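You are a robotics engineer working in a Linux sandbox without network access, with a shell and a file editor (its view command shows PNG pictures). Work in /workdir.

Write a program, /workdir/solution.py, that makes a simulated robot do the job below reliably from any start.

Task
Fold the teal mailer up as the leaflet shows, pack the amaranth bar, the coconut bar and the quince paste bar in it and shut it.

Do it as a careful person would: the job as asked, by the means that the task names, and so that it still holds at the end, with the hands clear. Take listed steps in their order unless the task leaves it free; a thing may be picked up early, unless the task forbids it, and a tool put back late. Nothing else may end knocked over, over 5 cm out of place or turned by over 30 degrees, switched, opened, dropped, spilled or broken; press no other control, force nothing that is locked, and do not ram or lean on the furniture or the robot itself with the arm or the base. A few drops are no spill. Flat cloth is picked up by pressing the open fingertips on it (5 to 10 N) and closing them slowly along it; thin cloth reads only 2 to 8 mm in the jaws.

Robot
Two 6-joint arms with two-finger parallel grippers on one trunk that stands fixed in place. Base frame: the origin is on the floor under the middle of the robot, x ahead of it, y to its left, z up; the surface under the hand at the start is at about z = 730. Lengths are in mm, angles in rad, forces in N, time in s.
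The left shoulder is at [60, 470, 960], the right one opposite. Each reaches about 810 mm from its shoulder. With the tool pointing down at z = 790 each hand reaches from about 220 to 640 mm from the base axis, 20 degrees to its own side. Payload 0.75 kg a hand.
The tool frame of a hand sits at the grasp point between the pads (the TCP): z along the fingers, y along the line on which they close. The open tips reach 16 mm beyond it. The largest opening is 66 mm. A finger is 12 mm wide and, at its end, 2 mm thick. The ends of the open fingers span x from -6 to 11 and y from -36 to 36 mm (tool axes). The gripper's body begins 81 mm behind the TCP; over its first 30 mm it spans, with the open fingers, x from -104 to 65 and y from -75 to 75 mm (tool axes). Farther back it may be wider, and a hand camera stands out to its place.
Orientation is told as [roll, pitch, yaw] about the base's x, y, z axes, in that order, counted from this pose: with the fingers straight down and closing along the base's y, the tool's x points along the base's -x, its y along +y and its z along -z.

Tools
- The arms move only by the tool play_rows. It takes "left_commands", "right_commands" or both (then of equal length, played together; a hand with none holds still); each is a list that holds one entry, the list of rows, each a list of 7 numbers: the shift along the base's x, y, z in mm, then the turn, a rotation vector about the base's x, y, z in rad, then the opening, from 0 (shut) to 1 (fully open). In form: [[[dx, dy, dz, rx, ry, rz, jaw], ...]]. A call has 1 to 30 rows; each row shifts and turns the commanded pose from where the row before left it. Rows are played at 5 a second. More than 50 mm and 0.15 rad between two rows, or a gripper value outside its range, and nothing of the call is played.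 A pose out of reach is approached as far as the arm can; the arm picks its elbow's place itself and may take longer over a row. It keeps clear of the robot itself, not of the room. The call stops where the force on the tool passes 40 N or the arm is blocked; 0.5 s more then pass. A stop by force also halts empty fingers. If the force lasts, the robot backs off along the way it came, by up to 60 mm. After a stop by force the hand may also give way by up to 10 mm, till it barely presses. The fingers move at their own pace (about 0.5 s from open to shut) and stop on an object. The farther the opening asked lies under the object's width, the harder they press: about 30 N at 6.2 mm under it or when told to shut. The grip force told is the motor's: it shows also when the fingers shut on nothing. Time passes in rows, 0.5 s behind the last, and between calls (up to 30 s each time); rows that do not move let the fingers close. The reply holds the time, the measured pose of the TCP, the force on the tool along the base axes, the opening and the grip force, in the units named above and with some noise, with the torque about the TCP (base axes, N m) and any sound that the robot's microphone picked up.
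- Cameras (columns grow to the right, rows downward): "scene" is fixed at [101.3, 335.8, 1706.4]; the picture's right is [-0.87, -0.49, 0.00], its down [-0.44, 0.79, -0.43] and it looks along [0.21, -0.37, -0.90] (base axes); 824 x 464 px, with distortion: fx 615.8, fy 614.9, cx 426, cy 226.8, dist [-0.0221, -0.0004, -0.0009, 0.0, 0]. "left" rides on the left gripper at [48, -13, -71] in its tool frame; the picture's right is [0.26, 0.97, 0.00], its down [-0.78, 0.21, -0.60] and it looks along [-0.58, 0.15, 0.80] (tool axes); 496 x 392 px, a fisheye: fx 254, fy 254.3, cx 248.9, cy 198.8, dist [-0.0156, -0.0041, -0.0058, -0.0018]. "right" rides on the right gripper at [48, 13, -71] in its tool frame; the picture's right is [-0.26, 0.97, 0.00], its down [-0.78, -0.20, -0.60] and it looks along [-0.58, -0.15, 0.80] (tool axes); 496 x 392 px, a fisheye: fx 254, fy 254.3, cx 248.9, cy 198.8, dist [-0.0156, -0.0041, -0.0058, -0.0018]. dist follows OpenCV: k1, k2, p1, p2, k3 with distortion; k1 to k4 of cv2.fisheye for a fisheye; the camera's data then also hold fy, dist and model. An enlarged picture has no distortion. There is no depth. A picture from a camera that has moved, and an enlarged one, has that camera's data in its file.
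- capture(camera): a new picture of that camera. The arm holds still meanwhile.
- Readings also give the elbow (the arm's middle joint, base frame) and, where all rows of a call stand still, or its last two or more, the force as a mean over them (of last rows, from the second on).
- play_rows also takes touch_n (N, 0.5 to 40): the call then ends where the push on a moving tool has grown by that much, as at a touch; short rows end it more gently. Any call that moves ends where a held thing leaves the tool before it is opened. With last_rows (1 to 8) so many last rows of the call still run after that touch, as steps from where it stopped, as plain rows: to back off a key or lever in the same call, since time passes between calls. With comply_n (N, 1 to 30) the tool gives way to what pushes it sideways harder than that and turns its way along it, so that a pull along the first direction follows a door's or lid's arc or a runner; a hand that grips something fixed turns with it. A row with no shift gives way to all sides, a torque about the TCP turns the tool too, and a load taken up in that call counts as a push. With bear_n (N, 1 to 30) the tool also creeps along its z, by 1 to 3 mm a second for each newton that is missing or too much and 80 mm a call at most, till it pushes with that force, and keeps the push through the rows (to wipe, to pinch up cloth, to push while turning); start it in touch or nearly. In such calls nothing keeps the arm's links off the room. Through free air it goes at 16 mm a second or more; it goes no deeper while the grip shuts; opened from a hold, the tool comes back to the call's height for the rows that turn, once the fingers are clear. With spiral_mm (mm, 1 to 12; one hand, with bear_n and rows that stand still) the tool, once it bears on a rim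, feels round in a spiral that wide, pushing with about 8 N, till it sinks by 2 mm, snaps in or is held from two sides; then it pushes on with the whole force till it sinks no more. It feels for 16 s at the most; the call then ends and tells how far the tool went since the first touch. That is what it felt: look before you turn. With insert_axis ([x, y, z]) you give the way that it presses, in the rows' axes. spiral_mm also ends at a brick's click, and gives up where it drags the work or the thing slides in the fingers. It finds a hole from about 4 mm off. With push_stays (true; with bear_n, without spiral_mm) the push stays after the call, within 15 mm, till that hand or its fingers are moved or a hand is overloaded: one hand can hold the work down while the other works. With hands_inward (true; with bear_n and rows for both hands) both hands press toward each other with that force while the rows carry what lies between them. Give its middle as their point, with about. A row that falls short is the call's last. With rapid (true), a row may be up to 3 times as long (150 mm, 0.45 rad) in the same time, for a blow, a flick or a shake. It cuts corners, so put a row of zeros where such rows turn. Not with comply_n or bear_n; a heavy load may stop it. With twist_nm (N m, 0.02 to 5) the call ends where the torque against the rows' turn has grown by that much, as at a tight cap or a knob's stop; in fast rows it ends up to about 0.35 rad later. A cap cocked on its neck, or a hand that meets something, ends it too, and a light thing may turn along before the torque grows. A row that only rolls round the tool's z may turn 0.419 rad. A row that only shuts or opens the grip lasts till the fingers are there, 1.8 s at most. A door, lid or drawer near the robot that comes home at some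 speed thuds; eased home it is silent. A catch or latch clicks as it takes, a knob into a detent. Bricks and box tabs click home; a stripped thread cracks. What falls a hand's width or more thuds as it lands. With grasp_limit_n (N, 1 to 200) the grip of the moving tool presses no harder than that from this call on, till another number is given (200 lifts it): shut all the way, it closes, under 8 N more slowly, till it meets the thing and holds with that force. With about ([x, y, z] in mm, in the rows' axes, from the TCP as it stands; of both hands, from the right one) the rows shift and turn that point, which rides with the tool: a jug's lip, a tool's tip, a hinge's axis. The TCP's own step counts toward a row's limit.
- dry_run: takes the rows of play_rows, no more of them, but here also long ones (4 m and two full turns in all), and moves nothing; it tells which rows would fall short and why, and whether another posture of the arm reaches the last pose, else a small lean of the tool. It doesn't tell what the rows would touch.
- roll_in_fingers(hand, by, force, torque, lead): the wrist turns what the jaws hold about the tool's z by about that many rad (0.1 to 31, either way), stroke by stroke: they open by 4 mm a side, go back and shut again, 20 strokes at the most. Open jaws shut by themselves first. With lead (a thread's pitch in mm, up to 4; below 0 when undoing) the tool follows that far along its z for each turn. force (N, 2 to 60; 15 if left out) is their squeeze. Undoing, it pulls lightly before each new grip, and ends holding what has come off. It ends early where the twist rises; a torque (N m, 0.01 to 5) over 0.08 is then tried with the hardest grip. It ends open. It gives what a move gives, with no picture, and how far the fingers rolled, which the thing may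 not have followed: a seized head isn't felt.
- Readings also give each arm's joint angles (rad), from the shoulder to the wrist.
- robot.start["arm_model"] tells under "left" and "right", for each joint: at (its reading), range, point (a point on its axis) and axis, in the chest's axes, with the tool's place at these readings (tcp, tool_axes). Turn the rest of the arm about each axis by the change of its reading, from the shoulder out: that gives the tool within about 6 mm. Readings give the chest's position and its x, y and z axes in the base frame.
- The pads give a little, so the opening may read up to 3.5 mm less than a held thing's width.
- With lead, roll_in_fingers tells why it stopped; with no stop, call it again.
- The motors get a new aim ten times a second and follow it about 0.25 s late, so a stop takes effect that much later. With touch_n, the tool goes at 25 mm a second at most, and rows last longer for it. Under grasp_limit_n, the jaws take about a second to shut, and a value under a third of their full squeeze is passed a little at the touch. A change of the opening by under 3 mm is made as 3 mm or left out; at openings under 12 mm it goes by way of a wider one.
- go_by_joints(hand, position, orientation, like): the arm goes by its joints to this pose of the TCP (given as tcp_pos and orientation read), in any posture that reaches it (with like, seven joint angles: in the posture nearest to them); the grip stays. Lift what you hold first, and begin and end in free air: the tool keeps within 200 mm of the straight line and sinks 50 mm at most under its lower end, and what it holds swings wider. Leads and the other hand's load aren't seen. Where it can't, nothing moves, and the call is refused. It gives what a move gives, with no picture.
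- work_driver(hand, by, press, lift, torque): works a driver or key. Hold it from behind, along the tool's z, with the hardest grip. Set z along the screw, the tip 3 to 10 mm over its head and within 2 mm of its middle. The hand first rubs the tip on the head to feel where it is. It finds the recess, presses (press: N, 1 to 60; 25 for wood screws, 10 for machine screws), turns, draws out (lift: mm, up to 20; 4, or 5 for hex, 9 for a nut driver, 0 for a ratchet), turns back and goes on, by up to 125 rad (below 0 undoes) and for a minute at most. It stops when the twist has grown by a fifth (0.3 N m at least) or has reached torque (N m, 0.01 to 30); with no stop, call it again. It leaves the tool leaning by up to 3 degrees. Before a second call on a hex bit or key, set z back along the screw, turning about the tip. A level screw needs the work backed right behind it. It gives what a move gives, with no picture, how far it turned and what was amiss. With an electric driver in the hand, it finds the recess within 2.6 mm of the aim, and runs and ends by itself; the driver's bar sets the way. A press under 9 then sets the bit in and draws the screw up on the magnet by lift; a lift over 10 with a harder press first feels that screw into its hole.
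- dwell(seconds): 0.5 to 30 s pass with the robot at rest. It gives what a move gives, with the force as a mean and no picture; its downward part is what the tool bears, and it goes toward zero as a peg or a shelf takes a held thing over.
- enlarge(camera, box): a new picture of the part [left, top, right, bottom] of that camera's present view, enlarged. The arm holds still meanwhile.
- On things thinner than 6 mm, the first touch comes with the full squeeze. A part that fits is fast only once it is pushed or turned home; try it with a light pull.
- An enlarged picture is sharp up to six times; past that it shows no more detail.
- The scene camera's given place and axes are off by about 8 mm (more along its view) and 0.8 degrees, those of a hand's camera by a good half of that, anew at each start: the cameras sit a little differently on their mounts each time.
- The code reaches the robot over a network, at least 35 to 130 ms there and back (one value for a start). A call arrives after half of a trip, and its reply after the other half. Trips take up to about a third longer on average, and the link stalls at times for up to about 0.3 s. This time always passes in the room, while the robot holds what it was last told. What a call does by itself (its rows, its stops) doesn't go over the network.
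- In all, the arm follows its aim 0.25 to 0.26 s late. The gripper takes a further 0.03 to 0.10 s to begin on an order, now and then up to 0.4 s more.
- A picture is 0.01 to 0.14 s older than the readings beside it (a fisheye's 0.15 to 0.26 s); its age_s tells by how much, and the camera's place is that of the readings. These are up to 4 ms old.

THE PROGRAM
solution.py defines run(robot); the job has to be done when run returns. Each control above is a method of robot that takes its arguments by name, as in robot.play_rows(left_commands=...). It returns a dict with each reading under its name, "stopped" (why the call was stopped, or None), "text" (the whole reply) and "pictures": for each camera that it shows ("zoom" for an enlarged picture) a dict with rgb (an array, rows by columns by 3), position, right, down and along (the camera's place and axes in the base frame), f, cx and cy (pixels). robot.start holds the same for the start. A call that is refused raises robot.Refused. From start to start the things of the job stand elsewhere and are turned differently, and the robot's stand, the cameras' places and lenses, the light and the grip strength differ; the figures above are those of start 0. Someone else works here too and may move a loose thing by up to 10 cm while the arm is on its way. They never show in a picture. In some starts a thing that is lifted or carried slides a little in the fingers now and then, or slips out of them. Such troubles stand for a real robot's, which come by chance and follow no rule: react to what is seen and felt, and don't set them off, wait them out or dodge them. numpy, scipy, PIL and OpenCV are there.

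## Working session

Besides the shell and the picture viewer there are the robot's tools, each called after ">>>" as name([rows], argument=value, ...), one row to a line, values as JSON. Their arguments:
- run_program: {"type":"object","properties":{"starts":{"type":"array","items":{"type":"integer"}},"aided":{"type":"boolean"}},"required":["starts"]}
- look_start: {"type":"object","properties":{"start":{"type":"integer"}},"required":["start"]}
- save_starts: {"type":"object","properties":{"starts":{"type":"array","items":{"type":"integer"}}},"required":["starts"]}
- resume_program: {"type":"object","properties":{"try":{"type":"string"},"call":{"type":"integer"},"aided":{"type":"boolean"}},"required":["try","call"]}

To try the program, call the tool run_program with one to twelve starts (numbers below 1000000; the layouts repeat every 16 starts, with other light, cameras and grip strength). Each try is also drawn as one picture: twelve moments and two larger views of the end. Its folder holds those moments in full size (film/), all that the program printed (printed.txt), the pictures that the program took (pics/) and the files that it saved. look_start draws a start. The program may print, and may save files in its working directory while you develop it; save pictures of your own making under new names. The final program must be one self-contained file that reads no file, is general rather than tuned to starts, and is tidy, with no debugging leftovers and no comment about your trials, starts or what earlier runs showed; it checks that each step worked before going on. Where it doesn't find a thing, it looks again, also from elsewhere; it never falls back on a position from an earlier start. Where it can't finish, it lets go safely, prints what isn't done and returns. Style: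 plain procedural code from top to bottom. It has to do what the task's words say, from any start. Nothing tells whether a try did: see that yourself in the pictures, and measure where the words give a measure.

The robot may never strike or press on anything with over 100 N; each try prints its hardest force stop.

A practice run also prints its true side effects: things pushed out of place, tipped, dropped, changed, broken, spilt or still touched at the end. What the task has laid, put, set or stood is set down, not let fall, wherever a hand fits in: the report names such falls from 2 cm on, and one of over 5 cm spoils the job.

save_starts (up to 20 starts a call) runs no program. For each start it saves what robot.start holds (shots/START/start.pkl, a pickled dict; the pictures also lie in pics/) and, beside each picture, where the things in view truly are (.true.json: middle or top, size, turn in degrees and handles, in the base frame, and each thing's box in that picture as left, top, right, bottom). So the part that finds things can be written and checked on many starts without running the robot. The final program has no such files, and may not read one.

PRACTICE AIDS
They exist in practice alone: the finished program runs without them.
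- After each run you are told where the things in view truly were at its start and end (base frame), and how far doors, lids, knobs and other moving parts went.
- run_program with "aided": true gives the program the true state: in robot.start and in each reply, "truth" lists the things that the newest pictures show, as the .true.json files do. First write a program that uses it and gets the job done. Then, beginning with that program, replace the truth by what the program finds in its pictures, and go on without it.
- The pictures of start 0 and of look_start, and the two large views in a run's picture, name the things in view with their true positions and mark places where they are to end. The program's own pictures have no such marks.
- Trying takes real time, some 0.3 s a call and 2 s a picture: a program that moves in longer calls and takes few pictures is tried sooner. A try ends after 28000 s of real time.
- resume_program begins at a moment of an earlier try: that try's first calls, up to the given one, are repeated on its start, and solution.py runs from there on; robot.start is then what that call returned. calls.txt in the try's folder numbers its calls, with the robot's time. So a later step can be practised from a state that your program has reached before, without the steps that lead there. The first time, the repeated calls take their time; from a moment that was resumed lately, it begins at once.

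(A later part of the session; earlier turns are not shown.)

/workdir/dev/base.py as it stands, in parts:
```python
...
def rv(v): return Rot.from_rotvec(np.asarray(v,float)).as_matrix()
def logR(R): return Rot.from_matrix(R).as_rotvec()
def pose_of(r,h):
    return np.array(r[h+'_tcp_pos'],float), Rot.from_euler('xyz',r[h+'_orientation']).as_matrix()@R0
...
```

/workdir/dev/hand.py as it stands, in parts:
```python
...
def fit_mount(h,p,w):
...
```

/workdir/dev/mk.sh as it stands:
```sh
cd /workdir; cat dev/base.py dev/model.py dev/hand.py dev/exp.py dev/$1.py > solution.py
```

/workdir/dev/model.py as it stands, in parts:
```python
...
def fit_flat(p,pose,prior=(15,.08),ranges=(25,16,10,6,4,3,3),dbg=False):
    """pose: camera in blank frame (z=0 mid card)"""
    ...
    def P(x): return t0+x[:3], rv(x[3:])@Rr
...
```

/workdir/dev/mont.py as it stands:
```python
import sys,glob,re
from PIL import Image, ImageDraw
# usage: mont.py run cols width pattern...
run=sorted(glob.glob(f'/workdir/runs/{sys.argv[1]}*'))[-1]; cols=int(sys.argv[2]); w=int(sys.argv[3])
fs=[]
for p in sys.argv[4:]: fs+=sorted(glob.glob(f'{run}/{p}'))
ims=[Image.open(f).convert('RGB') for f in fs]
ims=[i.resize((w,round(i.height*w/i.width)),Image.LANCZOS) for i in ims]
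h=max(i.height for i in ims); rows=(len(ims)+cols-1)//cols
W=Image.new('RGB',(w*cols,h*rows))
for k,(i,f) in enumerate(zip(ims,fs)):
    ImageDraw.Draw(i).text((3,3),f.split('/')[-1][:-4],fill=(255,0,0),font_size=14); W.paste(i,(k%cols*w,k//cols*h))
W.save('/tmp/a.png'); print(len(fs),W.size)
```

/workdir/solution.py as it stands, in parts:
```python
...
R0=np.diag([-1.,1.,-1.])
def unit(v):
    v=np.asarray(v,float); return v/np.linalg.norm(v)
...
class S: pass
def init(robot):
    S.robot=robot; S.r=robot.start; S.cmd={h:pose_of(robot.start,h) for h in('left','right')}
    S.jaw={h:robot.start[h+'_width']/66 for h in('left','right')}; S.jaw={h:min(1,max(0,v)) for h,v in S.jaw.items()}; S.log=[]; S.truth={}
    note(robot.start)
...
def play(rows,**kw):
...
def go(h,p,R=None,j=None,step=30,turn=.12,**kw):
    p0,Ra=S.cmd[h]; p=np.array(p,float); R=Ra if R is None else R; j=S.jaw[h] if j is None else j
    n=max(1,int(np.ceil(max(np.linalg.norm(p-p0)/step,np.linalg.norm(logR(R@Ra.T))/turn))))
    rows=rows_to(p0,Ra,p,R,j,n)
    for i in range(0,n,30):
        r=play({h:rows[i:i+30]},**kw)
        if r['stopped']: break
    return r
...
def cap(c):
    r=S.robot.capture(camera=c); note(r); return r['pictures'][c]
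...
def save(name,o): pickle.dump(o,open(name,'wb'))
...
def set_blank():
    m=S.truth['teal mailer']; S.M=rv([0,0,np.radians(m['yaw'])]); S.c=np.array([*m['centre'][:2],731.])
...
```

>>> run_program(starts=[11], aided=true)

```text
start 11: the program ran to its end; ended at 29 s after 35 calls; force stops 1, the hardest at 45 N; side effects: gift box is still touched; picture: runs/004_start11/film.png
truly, at the start (base frame, mm): teal mailer middle [365.0, -45.0, 731.0], turned -114.0 degrees; amaranth bar middle [546.0, 122.0, 738.0], turned -85.0 degrees; teal mailer inside top [369.0, -46.0, 733.0], turned -114.0 degrees; coconut bar middle [341.0, 176.0, 738.0], turned -9.0 degrees; quince paste bar middle [637.0, 127.0, 738.0], turned 133.0 degrees; teal mailer left inner wall middle [439.0, 117.0, 731.0], turned to -0.0 degrees (shut 90.0, open 0.0); teal mailer left wall top middle [426.0, 88.0, 731.0], turned to -0.0 degrees (shut 90.0, open 0.0); teal mailer left front ear middle [335.0, 81.0, 731.0], turned to -0.0 degrees (shut 90.0, open 0.0); teal mailer left outer wall middle [412.0, 58.0, 731.0], turned to -0.0 degrees (shut 90.0, open 0.0); teal mailer left back ear middle [480.0, 16.0, 731.0], turned to 0.0 degrees (shut 90.0, open 0.0); teal mailer right front ear middle [250.0, -105.0, 731.0], turned to -0.0 degrees (shut 90.0, open 0.0); teal mailer front wall middle [292.0, -11.0, 731.0], turned to 0.0 degrees (shut 90.0, open 0.0); teal mailer right outer wall middle [319.0, -148.0, 731.0], turned to -0.0 degrees (shut 90.0, open 0.0); teal mailer right wall top middle [305.0, -178.0, 731.0], turned to -0.0 degrees (shut 90.0, open 0.0); teal mailer right inner wall middle [292.0, -207.0, 731.0], turned to -0.0 degrees (shut 90.0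, open 0.0); teal mailer right back ear middle [395.0, -171.0, 731.0], turned to 0.0 degrees (shut 90.0, open 0.0)
truly, at the end (base frame, mm): teal mailer middle [366.0, -46.0, 731.0], turned -114.0 degrees; amaranth bar middle [546.0, 122.0, 738.0], turned -85.0 degrees; teal mailer inside top [370.0, -48.0, 733.0], turned -114.0 degrees; coconut bar middle [341.0, 176.0, 738.0], turned -9.0 degrees; quince paste bar middle [637.0, 127.0, 738.0], turned 133.0 degrees; teal mailer right inner wall middle [293.0, -208.0, 732.0], turned to -0.0 degrees (shut 90.0, open 0.0); teal mailer right wall top middle [306.0, -179.0, 732.0], turned to -0.0 degrees (shut 90.0, open 0.0); teal mailer left outer wall middle [413.0, 57.0, 732.0], turned to 0.0 degrees (shut 90.0, open 0.0); teal mailer back wall middle [440.0, -80.0, 731.0], turned to -0.0 degrees (shut 90.0, open 0.0); teal mailer front wall middle [293.0, -13.0, 732.0], turned to 0.0 degrees (shut 90.0, open 0.0); teal mailer right outer wall middle [320.0, -149.0, 732.0], turned to 0.0 degrees (shut 90.0, open 0.0); teal mailer left back ear middle [481.0, 14.0, 732.0], turned to 0.0 degrees (shut 90.0, open 0.0); teal mailer left front ear middle [336.0, 80.0, 732.0], turned to 0.0 degrees (shut 90.0, open 0.0); teal mailer left wall top middle [427.0, 87.0, 732.0], turned to -0.0 degrees (shut 90.0, open 0.0); teal mailer right back ear middle [396.0, -172.0, 732.0], turned to 0.0 degrees (shut 90.0, open 0.0); teal mailer left inner wall middle [440.0, 116.0, 732.0], turned to -0.0 degrees (shut 90.0, open 0.0)
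truly, parts that move: teal mailer left inner wall turns from 90 (shut) to 0 (open) degrees: -0 at the start, -0 to -0 on the way, -0 at the end; teal mailer left wall top turns from 90 (shut) to 0 (open) degrees: -0 at the start, -0 to -0 on the way, -0 at the end; teal mailer left front ear turns from 90 (shut) to 0 (open) degrees: -0 at the start, -0 to -0 on the way, 0 at the end; teal mailer left outer wall turns from 90 (shut) to 0 (open) degrees: -0 at the start, -0 to -0 on the way, 0 at the end; teal mailer left back ear turns from 90 (shut) to 0 (open) degrees: 0 at the start, 0 to 0 on the way, 0 at the end; teal mailer right front ear turns from 90 (shut) to 0 (open) degrees: -0 at the start, -0 to -0 on the way, 0 at the end; teal mailer front wall turns from 90 (shut) to 0 (open) degrees: 0 at the start, 0 to 0 on the way, 0 at the end; teal mailer right outer wall turns from 90 (shut) to 0 (open) degrees: -0 at the start, -0 to -0 on the way, 0 at the end
 -0.1] [ 0.2 -0.4  0.4] 0.12
mount right [ 0.3 -1.7  5.3] [ 0.  -0.1 -0.2] 0.09
look left 73 0.13 [0.8 2.3 0.4] corr [3.8 5.8 9.2] [-1.5  3.8  4.4]
 l tip [-29.2   1.8  11.4] lag [ 3.   0.9 -0.8] F [0.8 1.8 0.8] w 0.0
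STOP stopped in row 5 (left hand): the force on the tool changed by as much as was asked; the commanded pose now lies on the row's line, as far along as the tool got
touch l tip [-28.3   2.7   8.3] lag [0. 0. 0.] F [ 0.8 -0.2  2.4] w 0.0
press l tip [-28.1   3.8   8.4] lag [-0.2 -1.1 -8.1] F [-0.7 -2.4  1.9] w 0.0
look right 151 0.15 [0.3 0.6 0.7] corr [7.4 7.5 9.4] [2.3 1.  0.8]
look right 111 0.19 [0.8 1.3 1.7] corr [11.7  7.   7.4] [ 3.2  0.1 -1.1]
 r tip [220.2  27.4   6.4] lag [-4.9  1.1 -4.7] F [ 0.9 -1.7  2.5] w 20.1
STOP stopped in row 5 (right hand): the force on the tool changed by as much as was asked; the commanded pose now lies on the row's line, as far along as the tool got
touch r tip [221.2  26.2   1.2] lag [0. 0. 0.] F [ 3.3 -1.7  3.6] w 19.8
look right 111 0.09 [0.9 1.3 1.6] corr [11.6  7.1  7.2] [ 3.1  0.2 -1.3]
 r tip [221.1  26.1   1. ] lag [0. 0. 0.] F [ 3.3 -1.7  3.6] w 19.8
in r tip [221.   26.2   0.9] lag [-3.7 -0.1  0.1] F [15.8 -0.8 13.7] w 19.8
in r tip [220.8  26.3   1. ] lag [-7.5 -0.3  0. ] F [27.2 -1.8 26.4] w 19.8
STOP stopped in row 1 (right hand): the force on the tool passed its limit at 45 N (the readings are from after the stop); the commanded pose is now the measured one
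in r tip [217.9  27.9   1.4] lag [0. 0. 0.] F [-1.5  1.4 -1.3] w 20.1
in r tip [216.9  25.8   1.5] lag [-3.1  1.9  0. ] F [ 0.5 -1.  -0.5] w 20.1
in r tip [216.8  25.8   1.1] lag [-7.   1.9  0.4] F [12.9 -1.7 13.7] w 19.8
in r tip [216.5  25.9   1.2] lag [-10.5   1.8   0.3] F [24.6 -1.5 22.9] w 19.8
look right 110 0.11 [0.7 1.3 1.5] corr [11.1  7.1  7.1] [ 3.2  0.1 -1.2]
 r tip [216.6  25.4   1. ] lag [-10.5   1.8   0.3] F [24.6 -1.5 22.9] w 19.8
 | [366.0, -46.0, 732.0] -114.0 0 {}
up r tip [210.7  22.7   1.3] lag [-6.5  4.5  4. ] F [ 2.7 -0.3 -1.8] w 20.1
 | [366.0, -46.0, 731.0] -114.0 0 {}
up r tip [210.4  21.4   1.7] lag [-8.   5.6  7.6] F [ 1.7 -0.3 -3.7] w 20.1
 | [366.0, -46.0, 731.0] -114.0 0 {}
up r tip [208.5  21.7   5. ] lag [-8.1  5.4  8.3] F [ 1.4 -0.6 -4.8] w 20.1
 | [366.0, -46.0, 731.0] -114.0 0 {}
up r tip [206.8  22.    9.2] lag [-8.4  5.1  8.1] F [ 1.3 -1.2 -3.9] w 20.1
 | [366.0, -46.0, 731.0] -114.0 0 {}
up r tip [204.5  21.6  13.6] lag [-8.1  5.4  7.7] F [ 1.6 -0.7 -4.8] w 20.1
 | [366.0, -46.0, 731.0] -114.0 0 {}
```

```bash
cd /workdir; head -3 runs/004*/printed.txt; ls runs/004*/pics/*.png | xargs -n1 basename | tr '\n' ' '; python3 dev/mont.py 004 3 550 'pics/00[1-9]_left.png' 'pics/01*_right.png'  'pics/02[5-9]*.png' 'pics/03[5-9]*.png'
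```

```text
mount left [ 1.8  1.1 -0.1] [ 0.2 -0.4  0.4] 0.12
mount right [ 0.3 -1.7  5.3] [ 0.  -0.1 -0.2] 0.09
look left 73 0.13 [0.8 2.3 0.4] corr [3.8 5.8 9.2] [-1.5  3.8  4.4]
000_left.png 000_right.png 000_scene.png 004_left.png 012_right.png 017_right.png 019_right.png 027_right.png 028_zoom.png 030_zoom.png 032_zoom.png 034_zoom.png 037_zoom.png 039_zoom.png 040_right.png 8 (1650, 1305)
```

View /tmp/a.png

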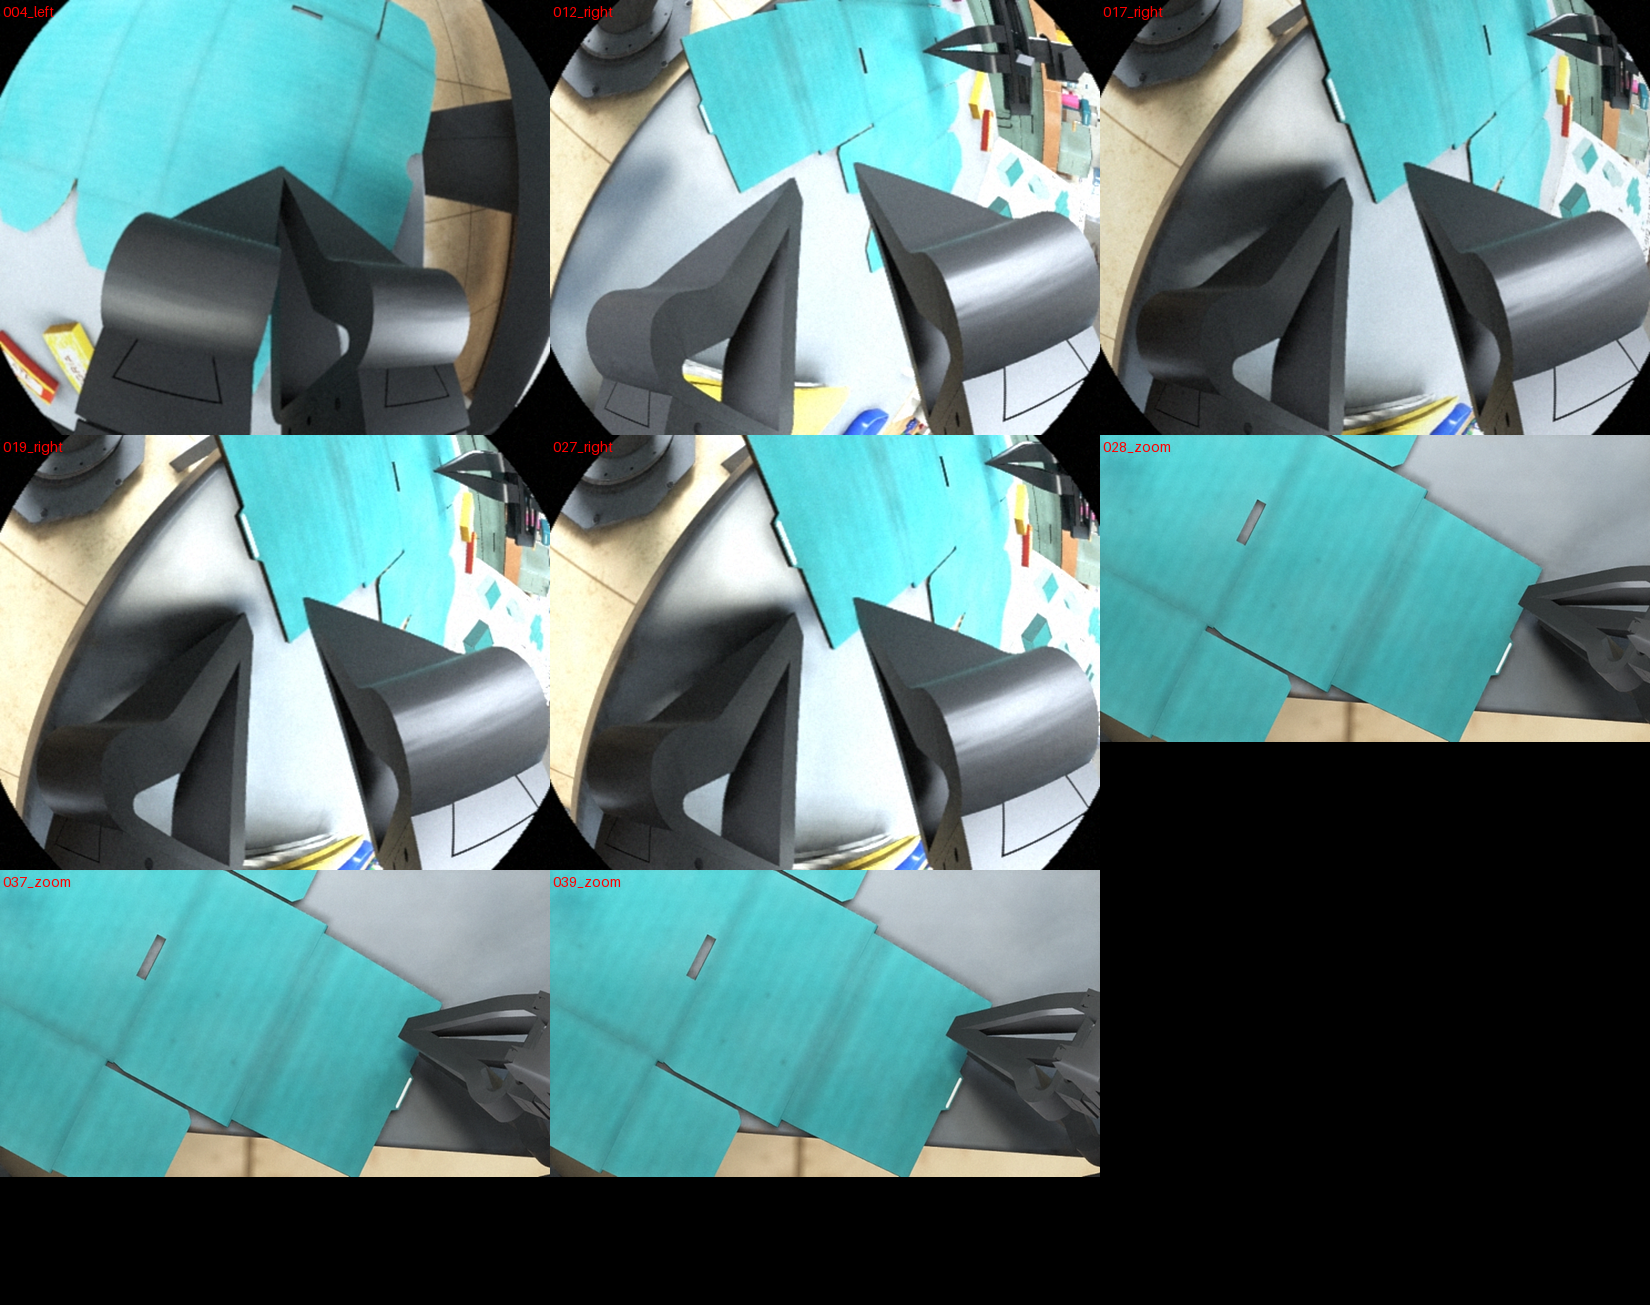

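```bash
cd /workdir; cat > dev/kin.py <<'E'
SIDE={'left':1,'right':-1}
def chain(h,q):
    """joint points, axes, TCP and tool axes for six joint angles"""
    s=SIDE[h]; p=np.array([60.,470*s,960.]); R=np.eye(3); P=[];A=[]
    for a,ax,d in zip(q,((0,0,-s),(0,1,0),(0,1,0),(-s,0,0),(0,1,0),(-s,0,0)),((0,0,0),(60,0,300),(0,0,0),(0,0,300),(0,0,0),(0,0,200))):
        pass
    ax=np.array([(0,0,-s),(0,1,0),(0,1,0),(0,0,-s),(0,1,0),(0,0,-s)],float)
    for a,v,d in zip(q,ax,LINKS):
        P.append(p); A.append(R@v); R=R@rv(v*a); p=p+R@d
    return np.array(P),np.array(A),p,R
LINKS=np.array([(0,0,0),(0,0,305.9),(0,0,0),(0,0,300),(0,0,0),(0,0,200.)])
E
cat > dev/t4.py <<'E'
exec(open('/workdir/dev/base.py').read()); exec(open('/workdir/dev/kin.py').read())
from scipy.optimize import least_squares
np.set_printoptions(precision=3,suppress=True,linewidth=200)
pics,log,truth=pickle.load(open('runs/003_start3/e1.pkl','rb'))
for h in SIDE:
    D=[r for c,r in log]
    def res(v):
        LINKS[1]=[v[0],0,v[1]]; LINKS[3]=[0,0,v[2]]; LINKS[5]=[v[3],v[4],v[5]]; o=[]
        for r in D:
            q=np.array(r[h+'_joint angles'])[[0,1,3,4,5,6]]+v[6:12]; _,_,p,R=chain(h,q); p1,R1=pose_of(r,h)
            o+=[*(p-p1),*(logR(R@R1.T)*300)]
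        return np.r_[o,v[6:12],v[0]*.01]
    o=least_squares(res,[60,300,300,0,0,200,0,0,0,0,0,0]); print(h,o.x,np.abs(o.fun).max(),o.fun.std())
    r=D[-1];q=np.array(r[h+'_joint angles'])[[0,1,3,4,5,6]]; print(chain(h,q)[3],pose_of(r,h)[1])
E
python3 dev/t4.py
```

```text
left [ 10.603 305.427 300.427   0.388   0.269 199.774  -0.      0.161  -0.163  -0.001   0.001   0.001] 0.5740833264601145 0.24110199597643042
[[-0.546  0.838 -0.013]
 [ 0.589  0.372 -0.717]
 [-0.596 -0.399 -0.697]] [[-0.545  0.838 -0.013]
 [ 0.589  0.372 -0.717]
 [-0.596 -0.399 -0.697]]
right [ 10.63  305.55  299.587  -0.143  -0.086 199.714   0.      0.162  -0.162  -0.     -0.001   0.002] 0.6947389927431211 0.24652297338319382
[[-1.    -0.001 -0.022]
 [-0.001  1.     0.013]
 [ 0.022  0.013 -1.   ]] [[-1.     0.002 -0.021]
 [ 0.002  1.     0.014]
 [ 0.021  0.014 -1.   ]]
```

```bash
cd /workdir; cat > dev/kin.py <<'E'
SIDE={'left':1,'right':-1}
LINKS=np.array([(0,0,0),(60,0,300),(0,0,0),(0,0,300),(0,0,0),(0,0,200.)])
QLO=np.array([-3.05,-1.81,.035,-3.05,-1.83,-3.05]); QHI=np.array([3.05,1.22,3.1,3.05,2.19,3.05])
def rot_y(a): c,s=np.cos(a),np.sin(a); return np.array([[c,0,s],[0,1,0],[-s,0,c]])
def rot_z(a): c,s=np.cos(a),np.sin(a); return np.array([[c,-s,0],[s,c,0],[0,0,1]])
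def chain(h,q):
    s=SIDE[h]; p=np.array([60.,470*s,960.]); R=np.eye(3); P=[];A=[]
    for i,(a,d) in enumerate(zip(q,LINKS)):
        P.append(p)
        if i in(1,2,4): A.append(R[:,1]); R=R@rot_y(a)
        else: A.append(-s*R[:,2]); R=R@rot_z(-s*a)
        p=p+R@d
    return np.array(P),np.array(A),p,R
def jac(h,q):
    P,A,p,R=chain(h,q); return np.vstack([np.cross(A,p-P).T/1000,A.T])
def ik(h,p,R,near=None):
    s=SIDE[h]; w=p-200*R[:,2]-[60,470*s,960]; r=np.hypot(w[0],w[1]); d=np.hypot(r,w[2]); a=np.hypot(60,300)
    if d>a+299: return None
    az=np.arctan2(w[1],w[0]); up=np.arctan2(r,w[2])-np.arccos(np.clip((a*a+d*d-300**2)/(2*a*d),-1,1))
    q2=up-np.arctan2(60,300); q3=np.pi-np.arccos(np.clip((a*a+300**2-d*d)/(2*a*300),-1,1))+np.arctan2(60,300)
    W=(rot_z(az)@rot_y(q2+q3)).T@R; out=[]
    for g in(1,-1):
        q5=g*np.arccos(np.clip(W[2,2],-1,1)); q4=np.arctan2(g*W[1,2],g*W[0,2]); q6=np.arctan2(g*W[2,1],-g*W[2,0])
        out.append(np.array([-s*az,q2,q3,-s*q4,q5,-s*q6]))
    if near is None: return out[0]
    return min(out,key=lambda q:np.abs(q-near)[3:5].sum())
def joints(r,h):
    q=np.array(r[h+'_joint angles'])[[0,1,3,4,5,6]]; return q
E
cat > dev/e3.py <<'E'
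def run(robot):
    init(robot); set_blank(); rng=np.random.default_rng(int(S.c[0])); out=[]; fing=[]
    park={'left':[300,330,1000],'right':[300,-400,1000]}
    for h in('right','left'):
        o='left' if h=='right' else 'right'; go(o,park[o],R0)
        for j in(.95,.6,.3,0):
            go(h,S.c+[20,60*SIDE[h],170],R0,j); r=play({h:[[0,0,0,0,0,0,j]]*2}); fing.append((h,cap(h),r[h+'_width']))
        n=0
        while n<36:
            if n%3==0:
                az=rng.uniform(-1.3,1.3)-SIDE[h]*np.pi/2; t=rng.uniform(-.2,.9)
                R=rv(np.array([np.sin(az),-np.cos(az),0])*t)@rv([0,0,rng.uniform(-1.6,1.6)])@R0
                p=S.c+S.M@[rng.uniform(-130,130),rng.uniform(-60,150),rng.uniform(60,130)]
            else:
                R=S.cmd[h][1]; p=S.cmd[h][0]+unit(rng.normal(size=3))*22
            q=ik(h,p,R)
            if q is None or p[2]<785 or p[0]<300 or p[0]>520 or (q<QLO+.2).any() or (q>QHI-.15).any() or q[2]<.45 or q[4]<.35 or abs(q[3])>1.7 or (p-150*R[:,2])[0]<300: continue
            if n%3==0 and R[:,2]@unit(S.c+S.M@[0,40,0]-(p-100*R[:,2]))<.75: continue
            r=go(h,p,R,.9); n+=1
            pic=cap(h); out.append((h,S.cmd[h],{k:v for k,v in r.items() if k not in('pictures','truth')},pic))
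    save('cal.pkl',(out,fing,S.truth))
E
sed -i 's#dev/hand.py#dev/kin.py dev/hand.py#' dev/mk.sh; sh dev/mk.sh e3; python3 -c "
exec(open('solution.py').read())
pics,log,truth=pickle.load(open('runs/003_start3/e1.pkl','rb'))
np.set_printoptions(precision=3)
for c,r in log[-8::3]:
  for h in SIDE: print(ik(h,*pose_of(r,h))-joints(r,h))
"
```

```text
[-0.    -0.001  0.001 -0.001  0.001  0.002]
[-0.    -0.002  0.002 -0.001 -0.001  0.002]
[-0.001 -0.001  0.    -0.    -0.     0.001]
[-0.001 -0.001  0.001 -0.001  0.001  0.003]
[ 0.001 -0.002  0.003 -0.    -0.003  0.002]
[-0.    -0.002  0.002 -0.001 -0.002  0.001]
```

>>> run_program(starts=[8,13], aided=true)

```text
start 8: the program ran to its end; ended at 133 s after 170 calls; force stops 0; side effects: none; picture: runs/005_start8/film.png
truly, at the start (base frame, mm): teal mailer middle [353.0, -95.0, 731.0], turned -106.0 degrees; amaranth bar middle [435.0, 161.0, 738.0], turned -10.0 degrees; teal mailer inside top [357.0, -96.0, 733.0], turned -106.0 degrees; coconut bar middle [302.0, 189.0, 738.0], turned 3.0 degrees; quince paste bar middle [572.0, 83.0, 738.0], turned -107.0 degrees; teal mailer back wall middle [432.0, -117.0, 731.0], turned to -0.0 degrees (shut 90.0, open 0.0); teal mailer right back ear middle [402.0, -215.0, 731.0], turned to 0.0 degrees (shut 90.0, open 0.0); teal mailer left back ear middle [458.0, -18.0, 731.0], turned to 0.0 degrees (shut 90.0, open 0.0); teal mailer lid middle [508.0, -138.0, 731.0], turned to -0.0 degrees (shut 90.0, open 0.0); teal mailer right outer wall middle [323.0, -204.0, 731.0], turned to -0.0 degrees (shut 90.0, open 0.0); teal mailer left outer wall middle [384.0, 14.0, 731.0], turned to -0.0 degrees (shut 90.0, open 0.0); teal mailer front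 wall middle [276.0, -74.0, 731.0], turned to 0.0 degrees (shut 90.0, open 0.0); teal mailer right lid wing middle [483.0, -229.0, 731.0], turned to 0.0 degrees (shut 90.0, open 0.0); teal mailer left lid wing middle [533.0, -48.0, 731.0], turned to 0.0 degrees (shut 90.0, open 0.0); teal mailer right wall top middle [314.0, -236.0, 731.0], turned to -0.0 degrees (shut 90.0, open 0.0); teal mailer left wall top middle [393.0, 45.0, 731.0], turned to -0.0 degrees (shut 90.0, open 0.0)
truly, at the end (base frame, mm): teal mailer middle [353.0, -95.0, 731.0], turned -106.0 degrees; amaranth bar middle [435.0, 161.0, 738.0], turned -10.0 degrees; teal mailer inside top [357.0, -96.0, 733.0], turned -106.0 degrees; coconut bar middle [302.0, 189.0, 738.0], turned 3.0 degrees; quince paste bar middle [572.0, 83.0, 738.0], turned -107.0 degrees; teal mailer front wall middle [276.0, -74.0, 731.0], turned to 0.0 degrees (shut 90.0, open 0.0); teal mailer left front ear middle [304.0, 25.0, 731.0], turned to -0.0 degrees (shut 90.0, open 0.0); teal mailer left outer wall middle [384.0, 14.0, 731.0], turned to -0.0 degrees (shut 90.0, open 0.0); teal mailer left wall top middle [393.0, 45.0, 731.0], turned to -0.0 degrees (shut 90.0, open 0.0); teal mailer back wall middle [432.0, -117.0, 731.0], turned to -0.0 degrees (shut 90.0, open 0.0); teal mailer left back ear middle [458.0, -18.0, 731.0], turned to 0.0 degrees (shut 90.0, open 0.0); teal mailer left inner wall middle [401.0, 76.0, 731.0], turned to -0.0 degrees (shut 90.0, open 0.0); teal mailer right front ear middle [249.0, -173.0, 731.0], turned to -0.0 degrees (shut 90.0, open 0.0); teal mailer right outer wall middle [323.0, -204.0, 731.0], turned to -0.0 degrees (shut 90.0, open 0.0); teal mailer right back ear middle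 [402.0, -215.0, 731.0], turned to 0.0 degrees (shut 90.0, open 0.0); teal mailer right wall top middle [314.0, -236.0, 731.0], turned to -0.0 degrees (shut 90.0, open 0.0)
truly, parts that move: teal mailer back wall turns from 90 (shut) to 0 (open) degrees: -0 at the start, -0 to -0 on the way, -0 at the end; teal mailer right back ear turns from 90 (shut) to 0 (open) degrees: 0 at the start, 0 to 0 on the way, 0 at the end; teal mailer left back ear turns from 90 (shut) to 0 (open) degrees: 0 at the start, 0 to 0 on the way, 0 at the end; teal mailer lid turns from 90 (shut) to 0 (open) degrees: -0 at the start, -0 to -0 on the way, -0 at the end; teal mailer right outer wall turns from 90 (shut) to 0 (open) degrees: -0 at the start, -0 to -0 on the way, -0 at the end; teal mailer left outer wall turns from 90 (shut) to 0 (open) degrees: -0 at the start, -0 to -0 on the way, -0 at the end; teal mailer front wall turns from 90 (shut) to 0 (open) degrees: 0 at the start, 0 to 0 on the way, 0 at the end; teal mailer right lid wing turns from 90 (shut) to 0 (open) degrees: 0 at the start, 0 to 0 on the way, 0 at the end

start 13: the program ran to its end; ended at 121 s after 170 calls; force stops 0; side effects: none; picture: runs/005_start13/film.png
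truly, at the start (base frame, mm): teal mailer middle [391.0, -138.0, 731.0], turned -117.0 degrees; amaranth bar middle [449.0, 93.0, 738.0], turned 7.0 degrees; teal mailer inside top [394.0, -140.0, 733.0], turned -117.0 degrees; coconut bar middle [302.0, 123.0, 738.0], turned -92.0 degrees; quince paste bar middle [443.0, 161.0, 738.0], turned -13.0 degrees; teal mailer right back ear middle [415.0, -266.0, 731.0], turned to 0.0 degrees (shut 90.0, open 0.0); teal mailer back wall middle [463.0, -175.0, 731.0], turned to -0.0 degrees (shut 90.0, open 0.0); teal mailer right outer wall middle [340.0, -239.0, 731.0], turned to -0.0 degrees (shut 90.0, open 0.0); teal mailer right wall top middle [325.0, -268.0, 731.0], turned to -0.0 degrees (shut 90.0, open 0.0); teal mailer right lid wing middle [492.0, -294.0, 731.0], turned to 0.0 degrees (shut 90.0, open 0.0); teal mailer right inner wall middle [310.0, -297.0, 731.0], turned to -0.0 degrees (shut 90.0, open 0.0); teal mailer lid middle [534.0, -211.0, 731.0], turned to -0.0 degrees (shut 90.0, open 0.0); teal mailer right front ear middle [274.0, -194.0, 731.0], turned to -0.0 degrees (shut 90.0, open 0.0); teal mailer front wall middle [319.0, -102.0, 731.0], turned to 0.0 degrees (shut 90.0, open 0.0); teal mailer left back ear middle [508.0, -83.0, 731.0], turned to 0.0 degrees (shut 90.0, open 0.0); teal mailer left outer wall middle [442.0, -38.0, 731.0], turned to -0.0 degrees (shut 90.0, open 0.0)
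truly, at the end (base frame, mm): teal mailer middle [391.0, -138.0, 731.0], turned -117.0 degrees; amaranth bar middle [449.0, 93.0, 738.0], turned 7.0 degrees; teal mailer inside top [394.0, -140.0, 733.0], turned -117.0 degrees; coconut bar middle [302.0, 123.0, 738.0], turned -92.0 degrees; quince paste bar middle [443.0, 161.0, 738.0], turned -13.0 degrees; teal mailer left front ear middle [366.0, -11.0, 731.0], turned to -0.0 degrees (shut 90.0, open 0.0); teal mailer left outer wall middle [442.0, -38.0, 731.0], turned to -0.0 degrees (shut 90.0, open 0.0); teal mailer left wall top middle [457.0, -8.0, 731.0], turned to -0.0 degrees (shut 90.0, open 0.0); teal mailer front wall middle [319.0, -102.0, 731.0], turned to 0.0 degrees (shut 90.0, open 0.0); teal mailer left inner wall middle [471.0, 20.0, 731.0], turned to -0.0 degrees (shut 90.0, open 0.0); teal mailer left back ear middle [508.0, -83.0, 731.0], turned to 0.0 degrees (shut 90.0, open 0.0); teal mailer back wall middle [463.0, -175.0, 731.0], turned to -0.0 degrees (shut 90.0, open 0.0); teal mailer right outer wall middle [340.0, -239.0, 731.0], turned to -0.0 degrees (shut 90.0, open 0.0); teal mailer right wall top middle [325.0, -268.0, 731.0], turned to -0.0 degrees (shut 90.0, open 0.0); teal mailer right inner wall middle [310.0, -297.0, 731.0], turned to -0.0 degrees (shut 90.0, open 0.0); teal mailer right front ear middle [274.0, -194.0, 731.0], turned to -0.0 degrees (shut 90.0, open 0.0)
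truly, parts that move: teal mailer right back ear turns from 90 (shut) to 0 (open) degrees: 0 at the start, 0 to 0 on the way, 0 at the end; teal mailer back wall turns from 90 (shut) to 0 (open) degrees: -0 at the start, -0 to -0 on the way, -0 at the end; teal mailer right outer wall turns from 90 (shut) to 0 (open) degrees: -0 at the start, -0 to -0 on the way, -0 at the end; teal mailer right wall top turns from 90 (shut) to 0 (open) degrees: -0 at the start, -0 to -0 on the way, -0 at the end; teal mailer right lid wing turns from 90 (shut) to 0 (open) degrees: 0 at the start, 0 to 0 on the way, 0 at the end; teal mailer right inner wall turns from 90 (shut) to 0 (open) degrees: -0 at the start, -0 to -0 on the way, -0 at the end; teal mailer lid turns from 90 (shut) to 0 (open) degrees: -0 at the start, -0 to -0 on the way, -0 at the end; teal mailer right front ear turns from 90 (shut) to 0 (open) degrees: -0 at the start, -0 to -0 on the way, -0 at the end
```

```bash
cd /workdir; cat > dev/lib.py <<'E'
for _f in('base','model','kin','hand'): exec(open(f'/workdir/dev/{_f}.py').read())
from scipy.optimize import least_squares
import sys,glob
np.set_printoptions(precision=2,suppress=True,linewidth=200)
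E
cat > dev/t5.py <<'E'
exec(open('/workdir/dev/lib.py').read())
ALL=[]
for run in('005_start8','005_start13'):
    out,fing,truth=pickle.load(open(f'runs/{run}/cal.pkl','rb'))
    m=truth['teal mailer']; M=rv([0,0,np.radians(m['yaw'])]); c=np.array([*m['centre'][:2],731.])
    for h in SIDE:
        for hh,p,w in fing:
            if hh==h and w>10:
                print(w,end=' '); mt=fit_mount(h,p,w)
                if w>50: mount=mt
        D=[]
        for hh,cmd,r,pic in out:
            if hh!=h: continue
            p,R=pose_of(r,h); tm,Rm=mount
            (t1,R1),q=fit_flat(pic,(M.T@(p+R@tm-c),M.T@R@Rm),prior=(40,.2)); t1=M@t1+c; Rt=M@R1@Rm.T; pt=t1-Rt@tm
            qr=ik(h,p,R,joints(r,h)); qc=ik(h,*cmd,qr); qt=ik(h,pt,Rt,qr)
            tau=jac(h,qr).T@np.r_[r[h+'_ft_force'],r[h+'_wrist_torque']]
            D.append(dict(h=h,qr=qr,qc=qc,qt=qt,tau=tau,pt=pt,Rt=Rt,q=q,run=run,qj=joints(r,h)))
        ALL.append(D)
        lag=np.array([d['qc']-d['qr'] for d in D]); tau=np.array([d['tau'] for d in D])
        print(h,'kp',-(lag*tau).sum(0)/(lag*lag).sum(0),'corr',np.array([np.corrcoef(lag[:,i],tau[:,i])[0,1] for i in range(6)]))
        print(' lag mrad max',lag.max(0)*1e3,'min',lag.min(0)*1e3)
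save('dev/cal_all.pkl',ALL)
for d in ALL[1][:24]: print(d['q'][0],d['q'][2][:3].max().round(1),'q',d['qr'],'lag',((d['qc']-d['qr'])*1e3).round(),'err',((d['qt']-d['qr'])*1e3).round() if d['qt'] is not None else None)
E
python3 dev/t5.py
```

```text
63.1 mount left [-2.5 -2.4 -2.4] [-0.16 -0.09  0.65] 0.11
40.0 mount left [-3.5 -1.8  0.1] [-0.1  -0.03  0.82] 0.12
20.1 mount left [-6.1 -0.5  7.3] [-0.06  0.01  1.1 ] 0.18
left kp [ -7.04  -8.05   7.42  -0.41 -10.19   0.14] corr [ 0.04  0.2  -0.58  0.06  0.36 -0.08]
 lag mrad max [ 15.98  68.76 -28.67  37.67  60.    65.26] min [  -7.05  -21.66 -136.22  -59.     -1.93  -29.11]
63.1 mount right [ 4.8  2.  -7.3] [-0.05  0.06 -0.1 ] 0.08
40.0 mount right [ 3.7  1.6 -4.9] [-0.02  0.18 -0.21] 0.15
20.1 mount right [ 0.6 -0.2  2.5] [-0.3   0.2  -0.75] 0.27
right kp [  2.2    4.2   64.29  -0.03 -10.19  -0.04] corr [-0.12 -0.12 -0.59 -0.01  0.2   0.05]
 lag mrad max [10.71 30.84 26.37 31.67 10.67 38.39] min [-15.68 -39.01 -28.12 -39.61 -39.29 -34.46]
62.9 mount left [-6.3 -0.6  4.3] [ 0.07 -0.12  0.32] 0.12
40.0 mount left [-7.1 -0.2  6.1] [0.04 0.01 0.43] 0.19
20.0 mount left [-9.8  1.  13.6] [0.14 0.02 0.59] 0.23Traceback (most recent call last):
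  File "/workdir/dev/t5.py", line 17, in <module>
    tau=jac(h,qr).T@np.r_[r[h+'_ft_force'],r[h+'_wrist_torque']]
        ~~~^^^^^^
  File "<string>", line 15, in jac
  File "<string>", line 8, in chain
TypeError: 'NoneType' object is not iterable
```

```bash
cd /workdir; cat > dev/t6.py <<'E'
exec(open('/workdir/dev/lib.py').read())
out,fing,truth=pickle.load(open(f'runs/005_start8/cal.pkl','rb'))
for h,cmd,r,pic in out[::3]:
    p,R=pose_of(r,h); ex=[l for l in r['text'].split('\n') if not l.startswith(('left','right','chest','clock'))]
    print(h,cmd[0]-p,np.degrees(logR(cmd[1]@R.T)),r[h+'_ft_force'],r[h+'_wrist_torque'],joints(r,h),ex)
E
python3 dev/t6.py
```

```text
right [ 5.76  0.75 -6.14] [-0.82 -1.04  0.14] [-2.4, -1.6, 1.5] [-0.06, 0.13, -0.06] [ 0.64  0.67  1.44 -0.14  1.02 -0.05] []
right [-0.15  3.4  -4.09] [-0.48 -0.82  0.53] [-3.7, -5.5, 0.7] [0.06, -0.1, -0.03] [ 0.92  0.77  1.14  0.23  1.28 -0.33] []
right [ 2.36  0.24 -7.21] [ 1.52  0.75 -0.43] [-3.0, -4.7, 1.0] [0.14, -0.05, 0.0] [ 0.94  0.7   1.41 -0.01  1.13  2.44] []
right [ 4.6  -1.41  4.18] [ 1.39 -0.45  0.08] [4.7, 3.5, -1.0] [0.01, 0.13, 0.01] [ 0.57  0.48  1.63 -0.04  1.1   1.51] []
right [ 2.53  3.82 -3.71] [-0.04 -0.01  0.52] [-3.6, -3.1, 0.1] [-0.1, 0.08, 0.02] [ 0.68  0.55  1.56 -0.09  0.74  0.93] []
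right [ 4.58  0.54 10.39] [ 1.37 -0.37 -0.14] [2.7, 1.7, -2.7] [0.04, -0.1, 0.03] [0.53 0.51 1.65 0.2  0.75 1.02] []
right [ 0.83  1.28 -4.58] [-0.83 -1.53  0.51] [-4.9, -8.0, -0.8] [0.14, -0.05, 0.02] [ 0.93  0.98  0.8  -0.11  1.38 -0.35] []
right [ 4.66 -0.48  4.58] [ 0.29 -1.5  -0.51] [4.5, 3.1, -0.2] [-0.05, 0.06, -0.04] [ 0.74  0.47  1.75 -0.12  1.04  0.24] []
right [0.9  2.04 2.36] [ 0.44 -1.34  0.17] [3.7, 2.8, -1.2] [-0.07, 0.03, 0.03] [0.73 0.21 2.15 0.02 0.38 0.16] []
right [ 2.68 -0.33 -7.6 ] [ 1.26  0.73 -0.45] [-3.1, -3.4, 0.9] [0.05, -0.1, 0.04] [ 0.68  0.51  1.68 -0.03  0.96  2.05] []
right [ 0.6  -1.02  4.27] [1.58 0.01 0.69] [3.2, 4.0, -1.2] [0.11, -0.04, -0.02] [ 0.85  0.44  1.73 -0.06  0.99  1.72] []
right [ 2.98 -1.5  -7.45] [-0.99 -1.06  0.38] [-4.1, -2.9, 0.8] [0.0, -0.1, 0.0] [ 0.48  0.64  1.54  0.28  1.03 -0.63] []
left [ 3.95 -7.96  3.5 ] [-1.62  0.12 -0.29] [1.3, -0.6, 1.1] [0.05, 0.08, 0.07] [ 0.98  0.87  0.99 -0.41  0.9   2.29] []
left [  7.62 -12.22  24.97] [-2.31 -2.35  0.75] [-1.5, 1.3, -1.8] [0.02, 0.0, 0.01] [ 1.09  0.92  1.16 -0.61  0.38  0.02] []
left [ 4.89 -8.13  2.12] [-0.03 -0.69  0.59] [-4.3, 7.2, 1.5] [-0.1, -0.05, -0.02] [ 1.08  0.94  0.96 -0.02  1.03  0.21] []
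left [ 5.16 -7.62  1.81] [-0.06 -0.44  0.53] [-3.0, 4.0, 1.0] [0.07, 0.05, 0.06] [ 1.02  0.94  0.89 -0.34  0.93  0.75] []
left [ 2.44 -6.97  4.19] [ 0.23 -1.08  0.58] [0.9, -2.8, -0.6] [-0.04, -0.07, 0.05] [ 0.94  0.8   1.26  0.39  0.62 -0.57] []
left [ 5.2  -8.07 -0.14] [ 0.23 -0.75  0.55] [-5.0, 7.2, 0.0] [-0.11, -0.05, 0.1] [ 0.91  0.84  1.11  0.24  0.74 -0.1 ] []
left [ 3.24 -8.19 -0.  ] [ 0.26  0.16 -0.1 ] [-5.2, 8.0, -0.2] [-0.06, -0.09, 0.01] [0.92 0.92 0.87 0.52 1.23 0.32] []
left [  3.93 -11.58  22.55] [-2.33 -0.28 -0.35] [5.7, -7.0, -2.3] [0.04, 0.03, -0.11] [0.97 0.89 1.14 0.89 0.73 0.88] []
left [ 4.49 -6.65  1.29] [-1.79  0.23 -0.21] [-6.8, 7.3, 1.0] [-0.11, -0.03, 0.06] [0.86 1.   0.8  0.67 1.   2.1 ] []
left [  6.83 -10.37  18.84] [-2.73 -0.83 -0.92] [5.0, -4.5, -2.9] [0.02, -0.1, 0.06] [0.68 0.93 1.23 1.   0.88 1.32] []
left [ 3.02 -8.65 16.53] [-0.96 -0.6  -0.62] [3.4, -6.2, -1.6] [-0.08, -0.04, 0.04] [1.05 0.85 1.14 0.   1.07 1.24] []
left [ 3.51 -8.67 -1.35] [-0.06  0.51 -0.71] [-4.7, 6.7, 1.4] [-0.01, -0.1, 0.05] [0.98 0.86 1.15 0.45 1.01 0.57] []
```

```bash
cd /workdir; cat > dev/t7.py <<'E'
exec(open('/workdir/dev/lib.py').read())
for run in('005_start8','005_start13'):
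    out,fing,truth=pickle.load(open(f'runs/{run}/cal.pkl','rb'))
    for h in SIDE:
        D=[(cmd,r) for hh,cmd,r,pic in out if hh==h]
        Q=[joints(r,h) for c,r in D]; J=[jac(h,q) for q in Q]; W=np.array([np.r_[r[h+'_ft_force'],r[h+'_wrist_torque']] for c,r in D])
        L=np.array([np.r_[(c[0]-pose_of(r,h)[0])/1000,logR(c[1]@pose_of(r,h)[1].T)] for c,r in D])
        tau=np.array([j.T@w for j,w in zip(J,W)])
        def lagq(v): return np.array([np.linalg.solve(j,l-np.r_[v[:3]/1000,0,0,0]) for j,l in zip(J,L)])
        o=least_squares(lambda v:((lagq(v)-v[3:9]*-tau)/[.003,.003,.003,.004,.004,.004]).ravel(),np.zeros(9),loss='soft_l1')
        print(run,h,'off',o.x[:3],'kp',1/o.x[3:],'res mrad',o.fun.reshape(-1,6).std(0)*[3,3,3,4,4,4])
        print('   tau max',np.abs(tau).max(0),'lag',np.abs(lagq(o.x)).max(0)*1e3)
        if run=='005_start8' and h=='right':
            for a,b in zip(lagq(o.x)[:9],tau): print((a*1e3).round(),b)
E
python3 dev/t7.py
```

```text
005_start8 left off [ 1.47 -6.93  1.6 ] kp [1661.34  -85.46  145.05 -293.41 -364.42   -7.5 ] res mrad [ 5.81 22.4  15.81 33.49 16.66 33.52]
   tau max [1.46 1.97 2.74 0.35 1.95 0.08] lag [12.87 47.37 46.95 91.93 32.19 92.28]
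005_start8 right off [ 0.95 -1.54 -3.14] kp [  66.8    93.27  183.92  -29.22 -193.82   -3.31] res mrad [ 9.74 21.5   9.89 24.33 13.   23.25]
   tau max [0.68 1.65 2.53 0.25 1.72 0.07] lag [14.53 41.82 30.5  42.57 30.48 45.82]
[  7.  18. -21. -26.  -1.  18.] [-0.05 -0.15  0.77  0.09  0.72  0.04]
[ 12.  21. -30. -20.  15.  25.] [-0.39  0.3   1.75 -0.07  1.14 -0.01]
[  8. -28.  -3. -21.   9.  19.] [-0.05 -0.59 -2.15 -0.12 -1.47  0.03]
[ 13.  13. -23. -17.   6.  12.] [ 0.06  0.34  1.66 -0.17  1.21  0.01]
[  8. -39.   9. -18. -12.   8.] [-0.11 -0.21 -1.76  0.16 -1.31  0.02]
[ 13. -39.  -7. -19.  -5.  17.] [ 0.32  1.29  0.73  0.02 -0.05  0.01]
[-11.   5.   4.  29. -24. -18.] [-0.17  0.27  1.57 -0.02  0.98 -0.  ]
[ -7. -38.  11.  31. -18. -19.] [ 0.12  0.38 -0.97 -0.02 -0.98 -0.02]
[ -4. -40.  21.  29. -30. -17.] [ 0.3  -0.13 -1.66  0.06 -1.11 -0.01]
005_start13 left off [201.78  93.42  -6.05] kp [ -2.81 120.72  33.03   3.54 141.62  -0.18] res mrad [207.38 233.05 439.02 661.21 511.06 567.85]
   tau max [0.99 2.26 2.48 0.41 2.05 0.07] lag [ 543.73 1081.66 2239.74 1447.37 1194.95 1334.96]
005_start13 right off [-24.52 191.64 167.87] kp [-2.06 -3.88 11.4  -0.82 13.02 -0.1 ] res mrad [ 259.35  145.06  244.79 2516.76  220.38 2151.18]
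   tau max [1.15 1.76 1.76 0.35 1.25 0.08] lag [  777.64   354.     564.69 10149.     553.08  7966.46]
```

```bash
cd /workdir; cat runs/005_start13/printed.txt | head; sed -i 's/005_start8/005_start13/; s/out\[::3\]/out[::5]/' dev/t6.py; python3 dev/t6.py; python3 -c "
import pickle
out,fing,truth=pickle.load(open('runs/005_start13/cal.pkl','rb'))
print(out[0][2]['text'][-700:])"
```

```text
right [ 3.94  0.59 -2.05] [0.3  0.07 0.15] [-5.6, -1.9, 0.3] [0.0, -0.06, -0.04] [0.37 0.58 1.46 0.4  1.09 0.28] []
right [ 3.74 -0.2  11.8 ] [ 0.78 -0.8   0.66] [4.7, 1.7, -3.2] [-0.04, -0.08, -0.1] [0.25 0.52 1.9  1.06 0.59 0.3 ] []
right [1.87 2.82 8.81] [ 1.86 -0.51  0.23] [4.8, 1.4, -2.6] [-0.01, -0.1, -0.09] [0.47 0.58 1.75 0.85 1.19 1.34] []
right [  83.2  -113.73  -29.21] [-34.66  85.22 -52.6 ] [-1.2, -0.2, -2.2] [0.07, 0.01, 0.0] [0.47 0.4  2.19 1.68 0.64 3.06] []
right [ 98.62 -29.55  -6.54] [  32.28   51.07 -129.39] [3.0, 2.4, -2.7] [-0.06, 0.08, 0.0] [0.78 0.32 2.19 3.05 0.1  2.14] []
right [ 38.03  -1.92 -16.21] [-20.8   45.17 -48.14] [2.4, 2.8, -3.3] [-0.05, 0.05, -0.02] [0.86 0.37 2.28 3.01 0.28 2.04] []
right [ 75.19  -9.75 -41.47] [-29.82  36.77 -39.26] [-3.6, -1.9, 2.3] [-0.08, -0.05, -0.12] [0.64 0.47 1.97 1.73 0.33 3.05] []
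right [ 77.91  -8.34 -32.64] [-25.27  46.96 -27.85] [-0.6, -1.5, -4.2] [0.16, -0.03, -0.02] [0.45 0.35 2.41 2.31 0.88 2.34] []
left [ 18.56 -68.74  -3.34] [-1.05 -0.23 -0.26] [2.8, -3.2, -0.6] [0.05, 0.07, 0.0] [1.03 0.72 1.42 0.21 0.32 1.03] []
left [ 21.6  -66.94 -14.5 ] [ 0.05 -1.19  0.39] [-3.4, 4.0, 1.6] [0.0, 0.01, 0.07] [ 0.98  0.78  1.42  1.15  0.59 -1.24] []
left [ 20.61 -68.38 -15.48] [-0.07 -0.23  0.84] [-2.8, 4.1, 1.1] [-0.1, 0.0, -0.05] [ 1.03  0.59  1.53 -0.88  0.54  1.39] []
left [  0.22 -54.43 -36.23] [ -4.31  15.01 -17.49] [-3.0, 3.8, 0.7] [0.1, -0.05, 0.08] [ 1.08  0.6   1.54 -0.95  0.83  1.01] []
left [ 71.07  29.07 -26.69] [-29.14  47.89  57.61] [-0.6, 0.2, -0.3] [-0.06, -0.06, 0.01] [ 1.04  1.2   0.24 -0.02  1.5   1.34] []
left [75.09 16.42 10.43] [-48.65  59.24  24.73] [0.5, -4.8, -4.0] [-0.05, 0.0, 0.11] [ 1.35  0.8   1.7  -1.98  1.11  1.91] ['the left wrist leant on something, up to 5 N']
left [102.09  -5.42 -20.85] [ 1.59 68.56  8.49] [-0.4, 0.4, 2.0] [0.1, 0.03, -0.03] [ 1.06  0.91  1.68 -2.89  0.96  2.36] []
ion: [0.0, 0.007, 0.0]
left_ft_force: [1.0, -0.9, 0.8]
left_wrist_torque: [0.05, 0.03, 0.03]
left_width: 66.1
left_gripper_force: 0.0
left_joint angles: [0.524, -0.239, 0.0, 2.021, 0.003, 1.365, 0.522]
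left_elbow: [48.8, 476.9, 1266.1]
right_tcp_pos: [495.2, -229.3, 857.2]
right_orientation: [0.338, 0.107, -0.077]
right_ft_force: [-5.6, -1.9, 0.3]
right_wrist_torque: [0.0, -0.06, -0.04]
right_width: 60.0
right_gripper_force: 0.0
right_joint angles: [0.367, 0.578, 0.0, 1.457, 0.398, 1.086, 0.278]
right_elbow: [259.2, -393.1, 1179.0]
right joints allow a turn about the tool's z of: [2.793, -3.316]
chest position: [0.3, 0.0, 960.0]
chest axes: [[1.0, 0.0, 0.0], [0.0, 1.0, 0.0], [0.0, 0.0, 1.0]]
```

View /workdir/runs/005_start13/film/03_30s.png

```text
The path /workdir/runs/005_start13/film/03_30s.png does not exist. Please provide a valid path.
```

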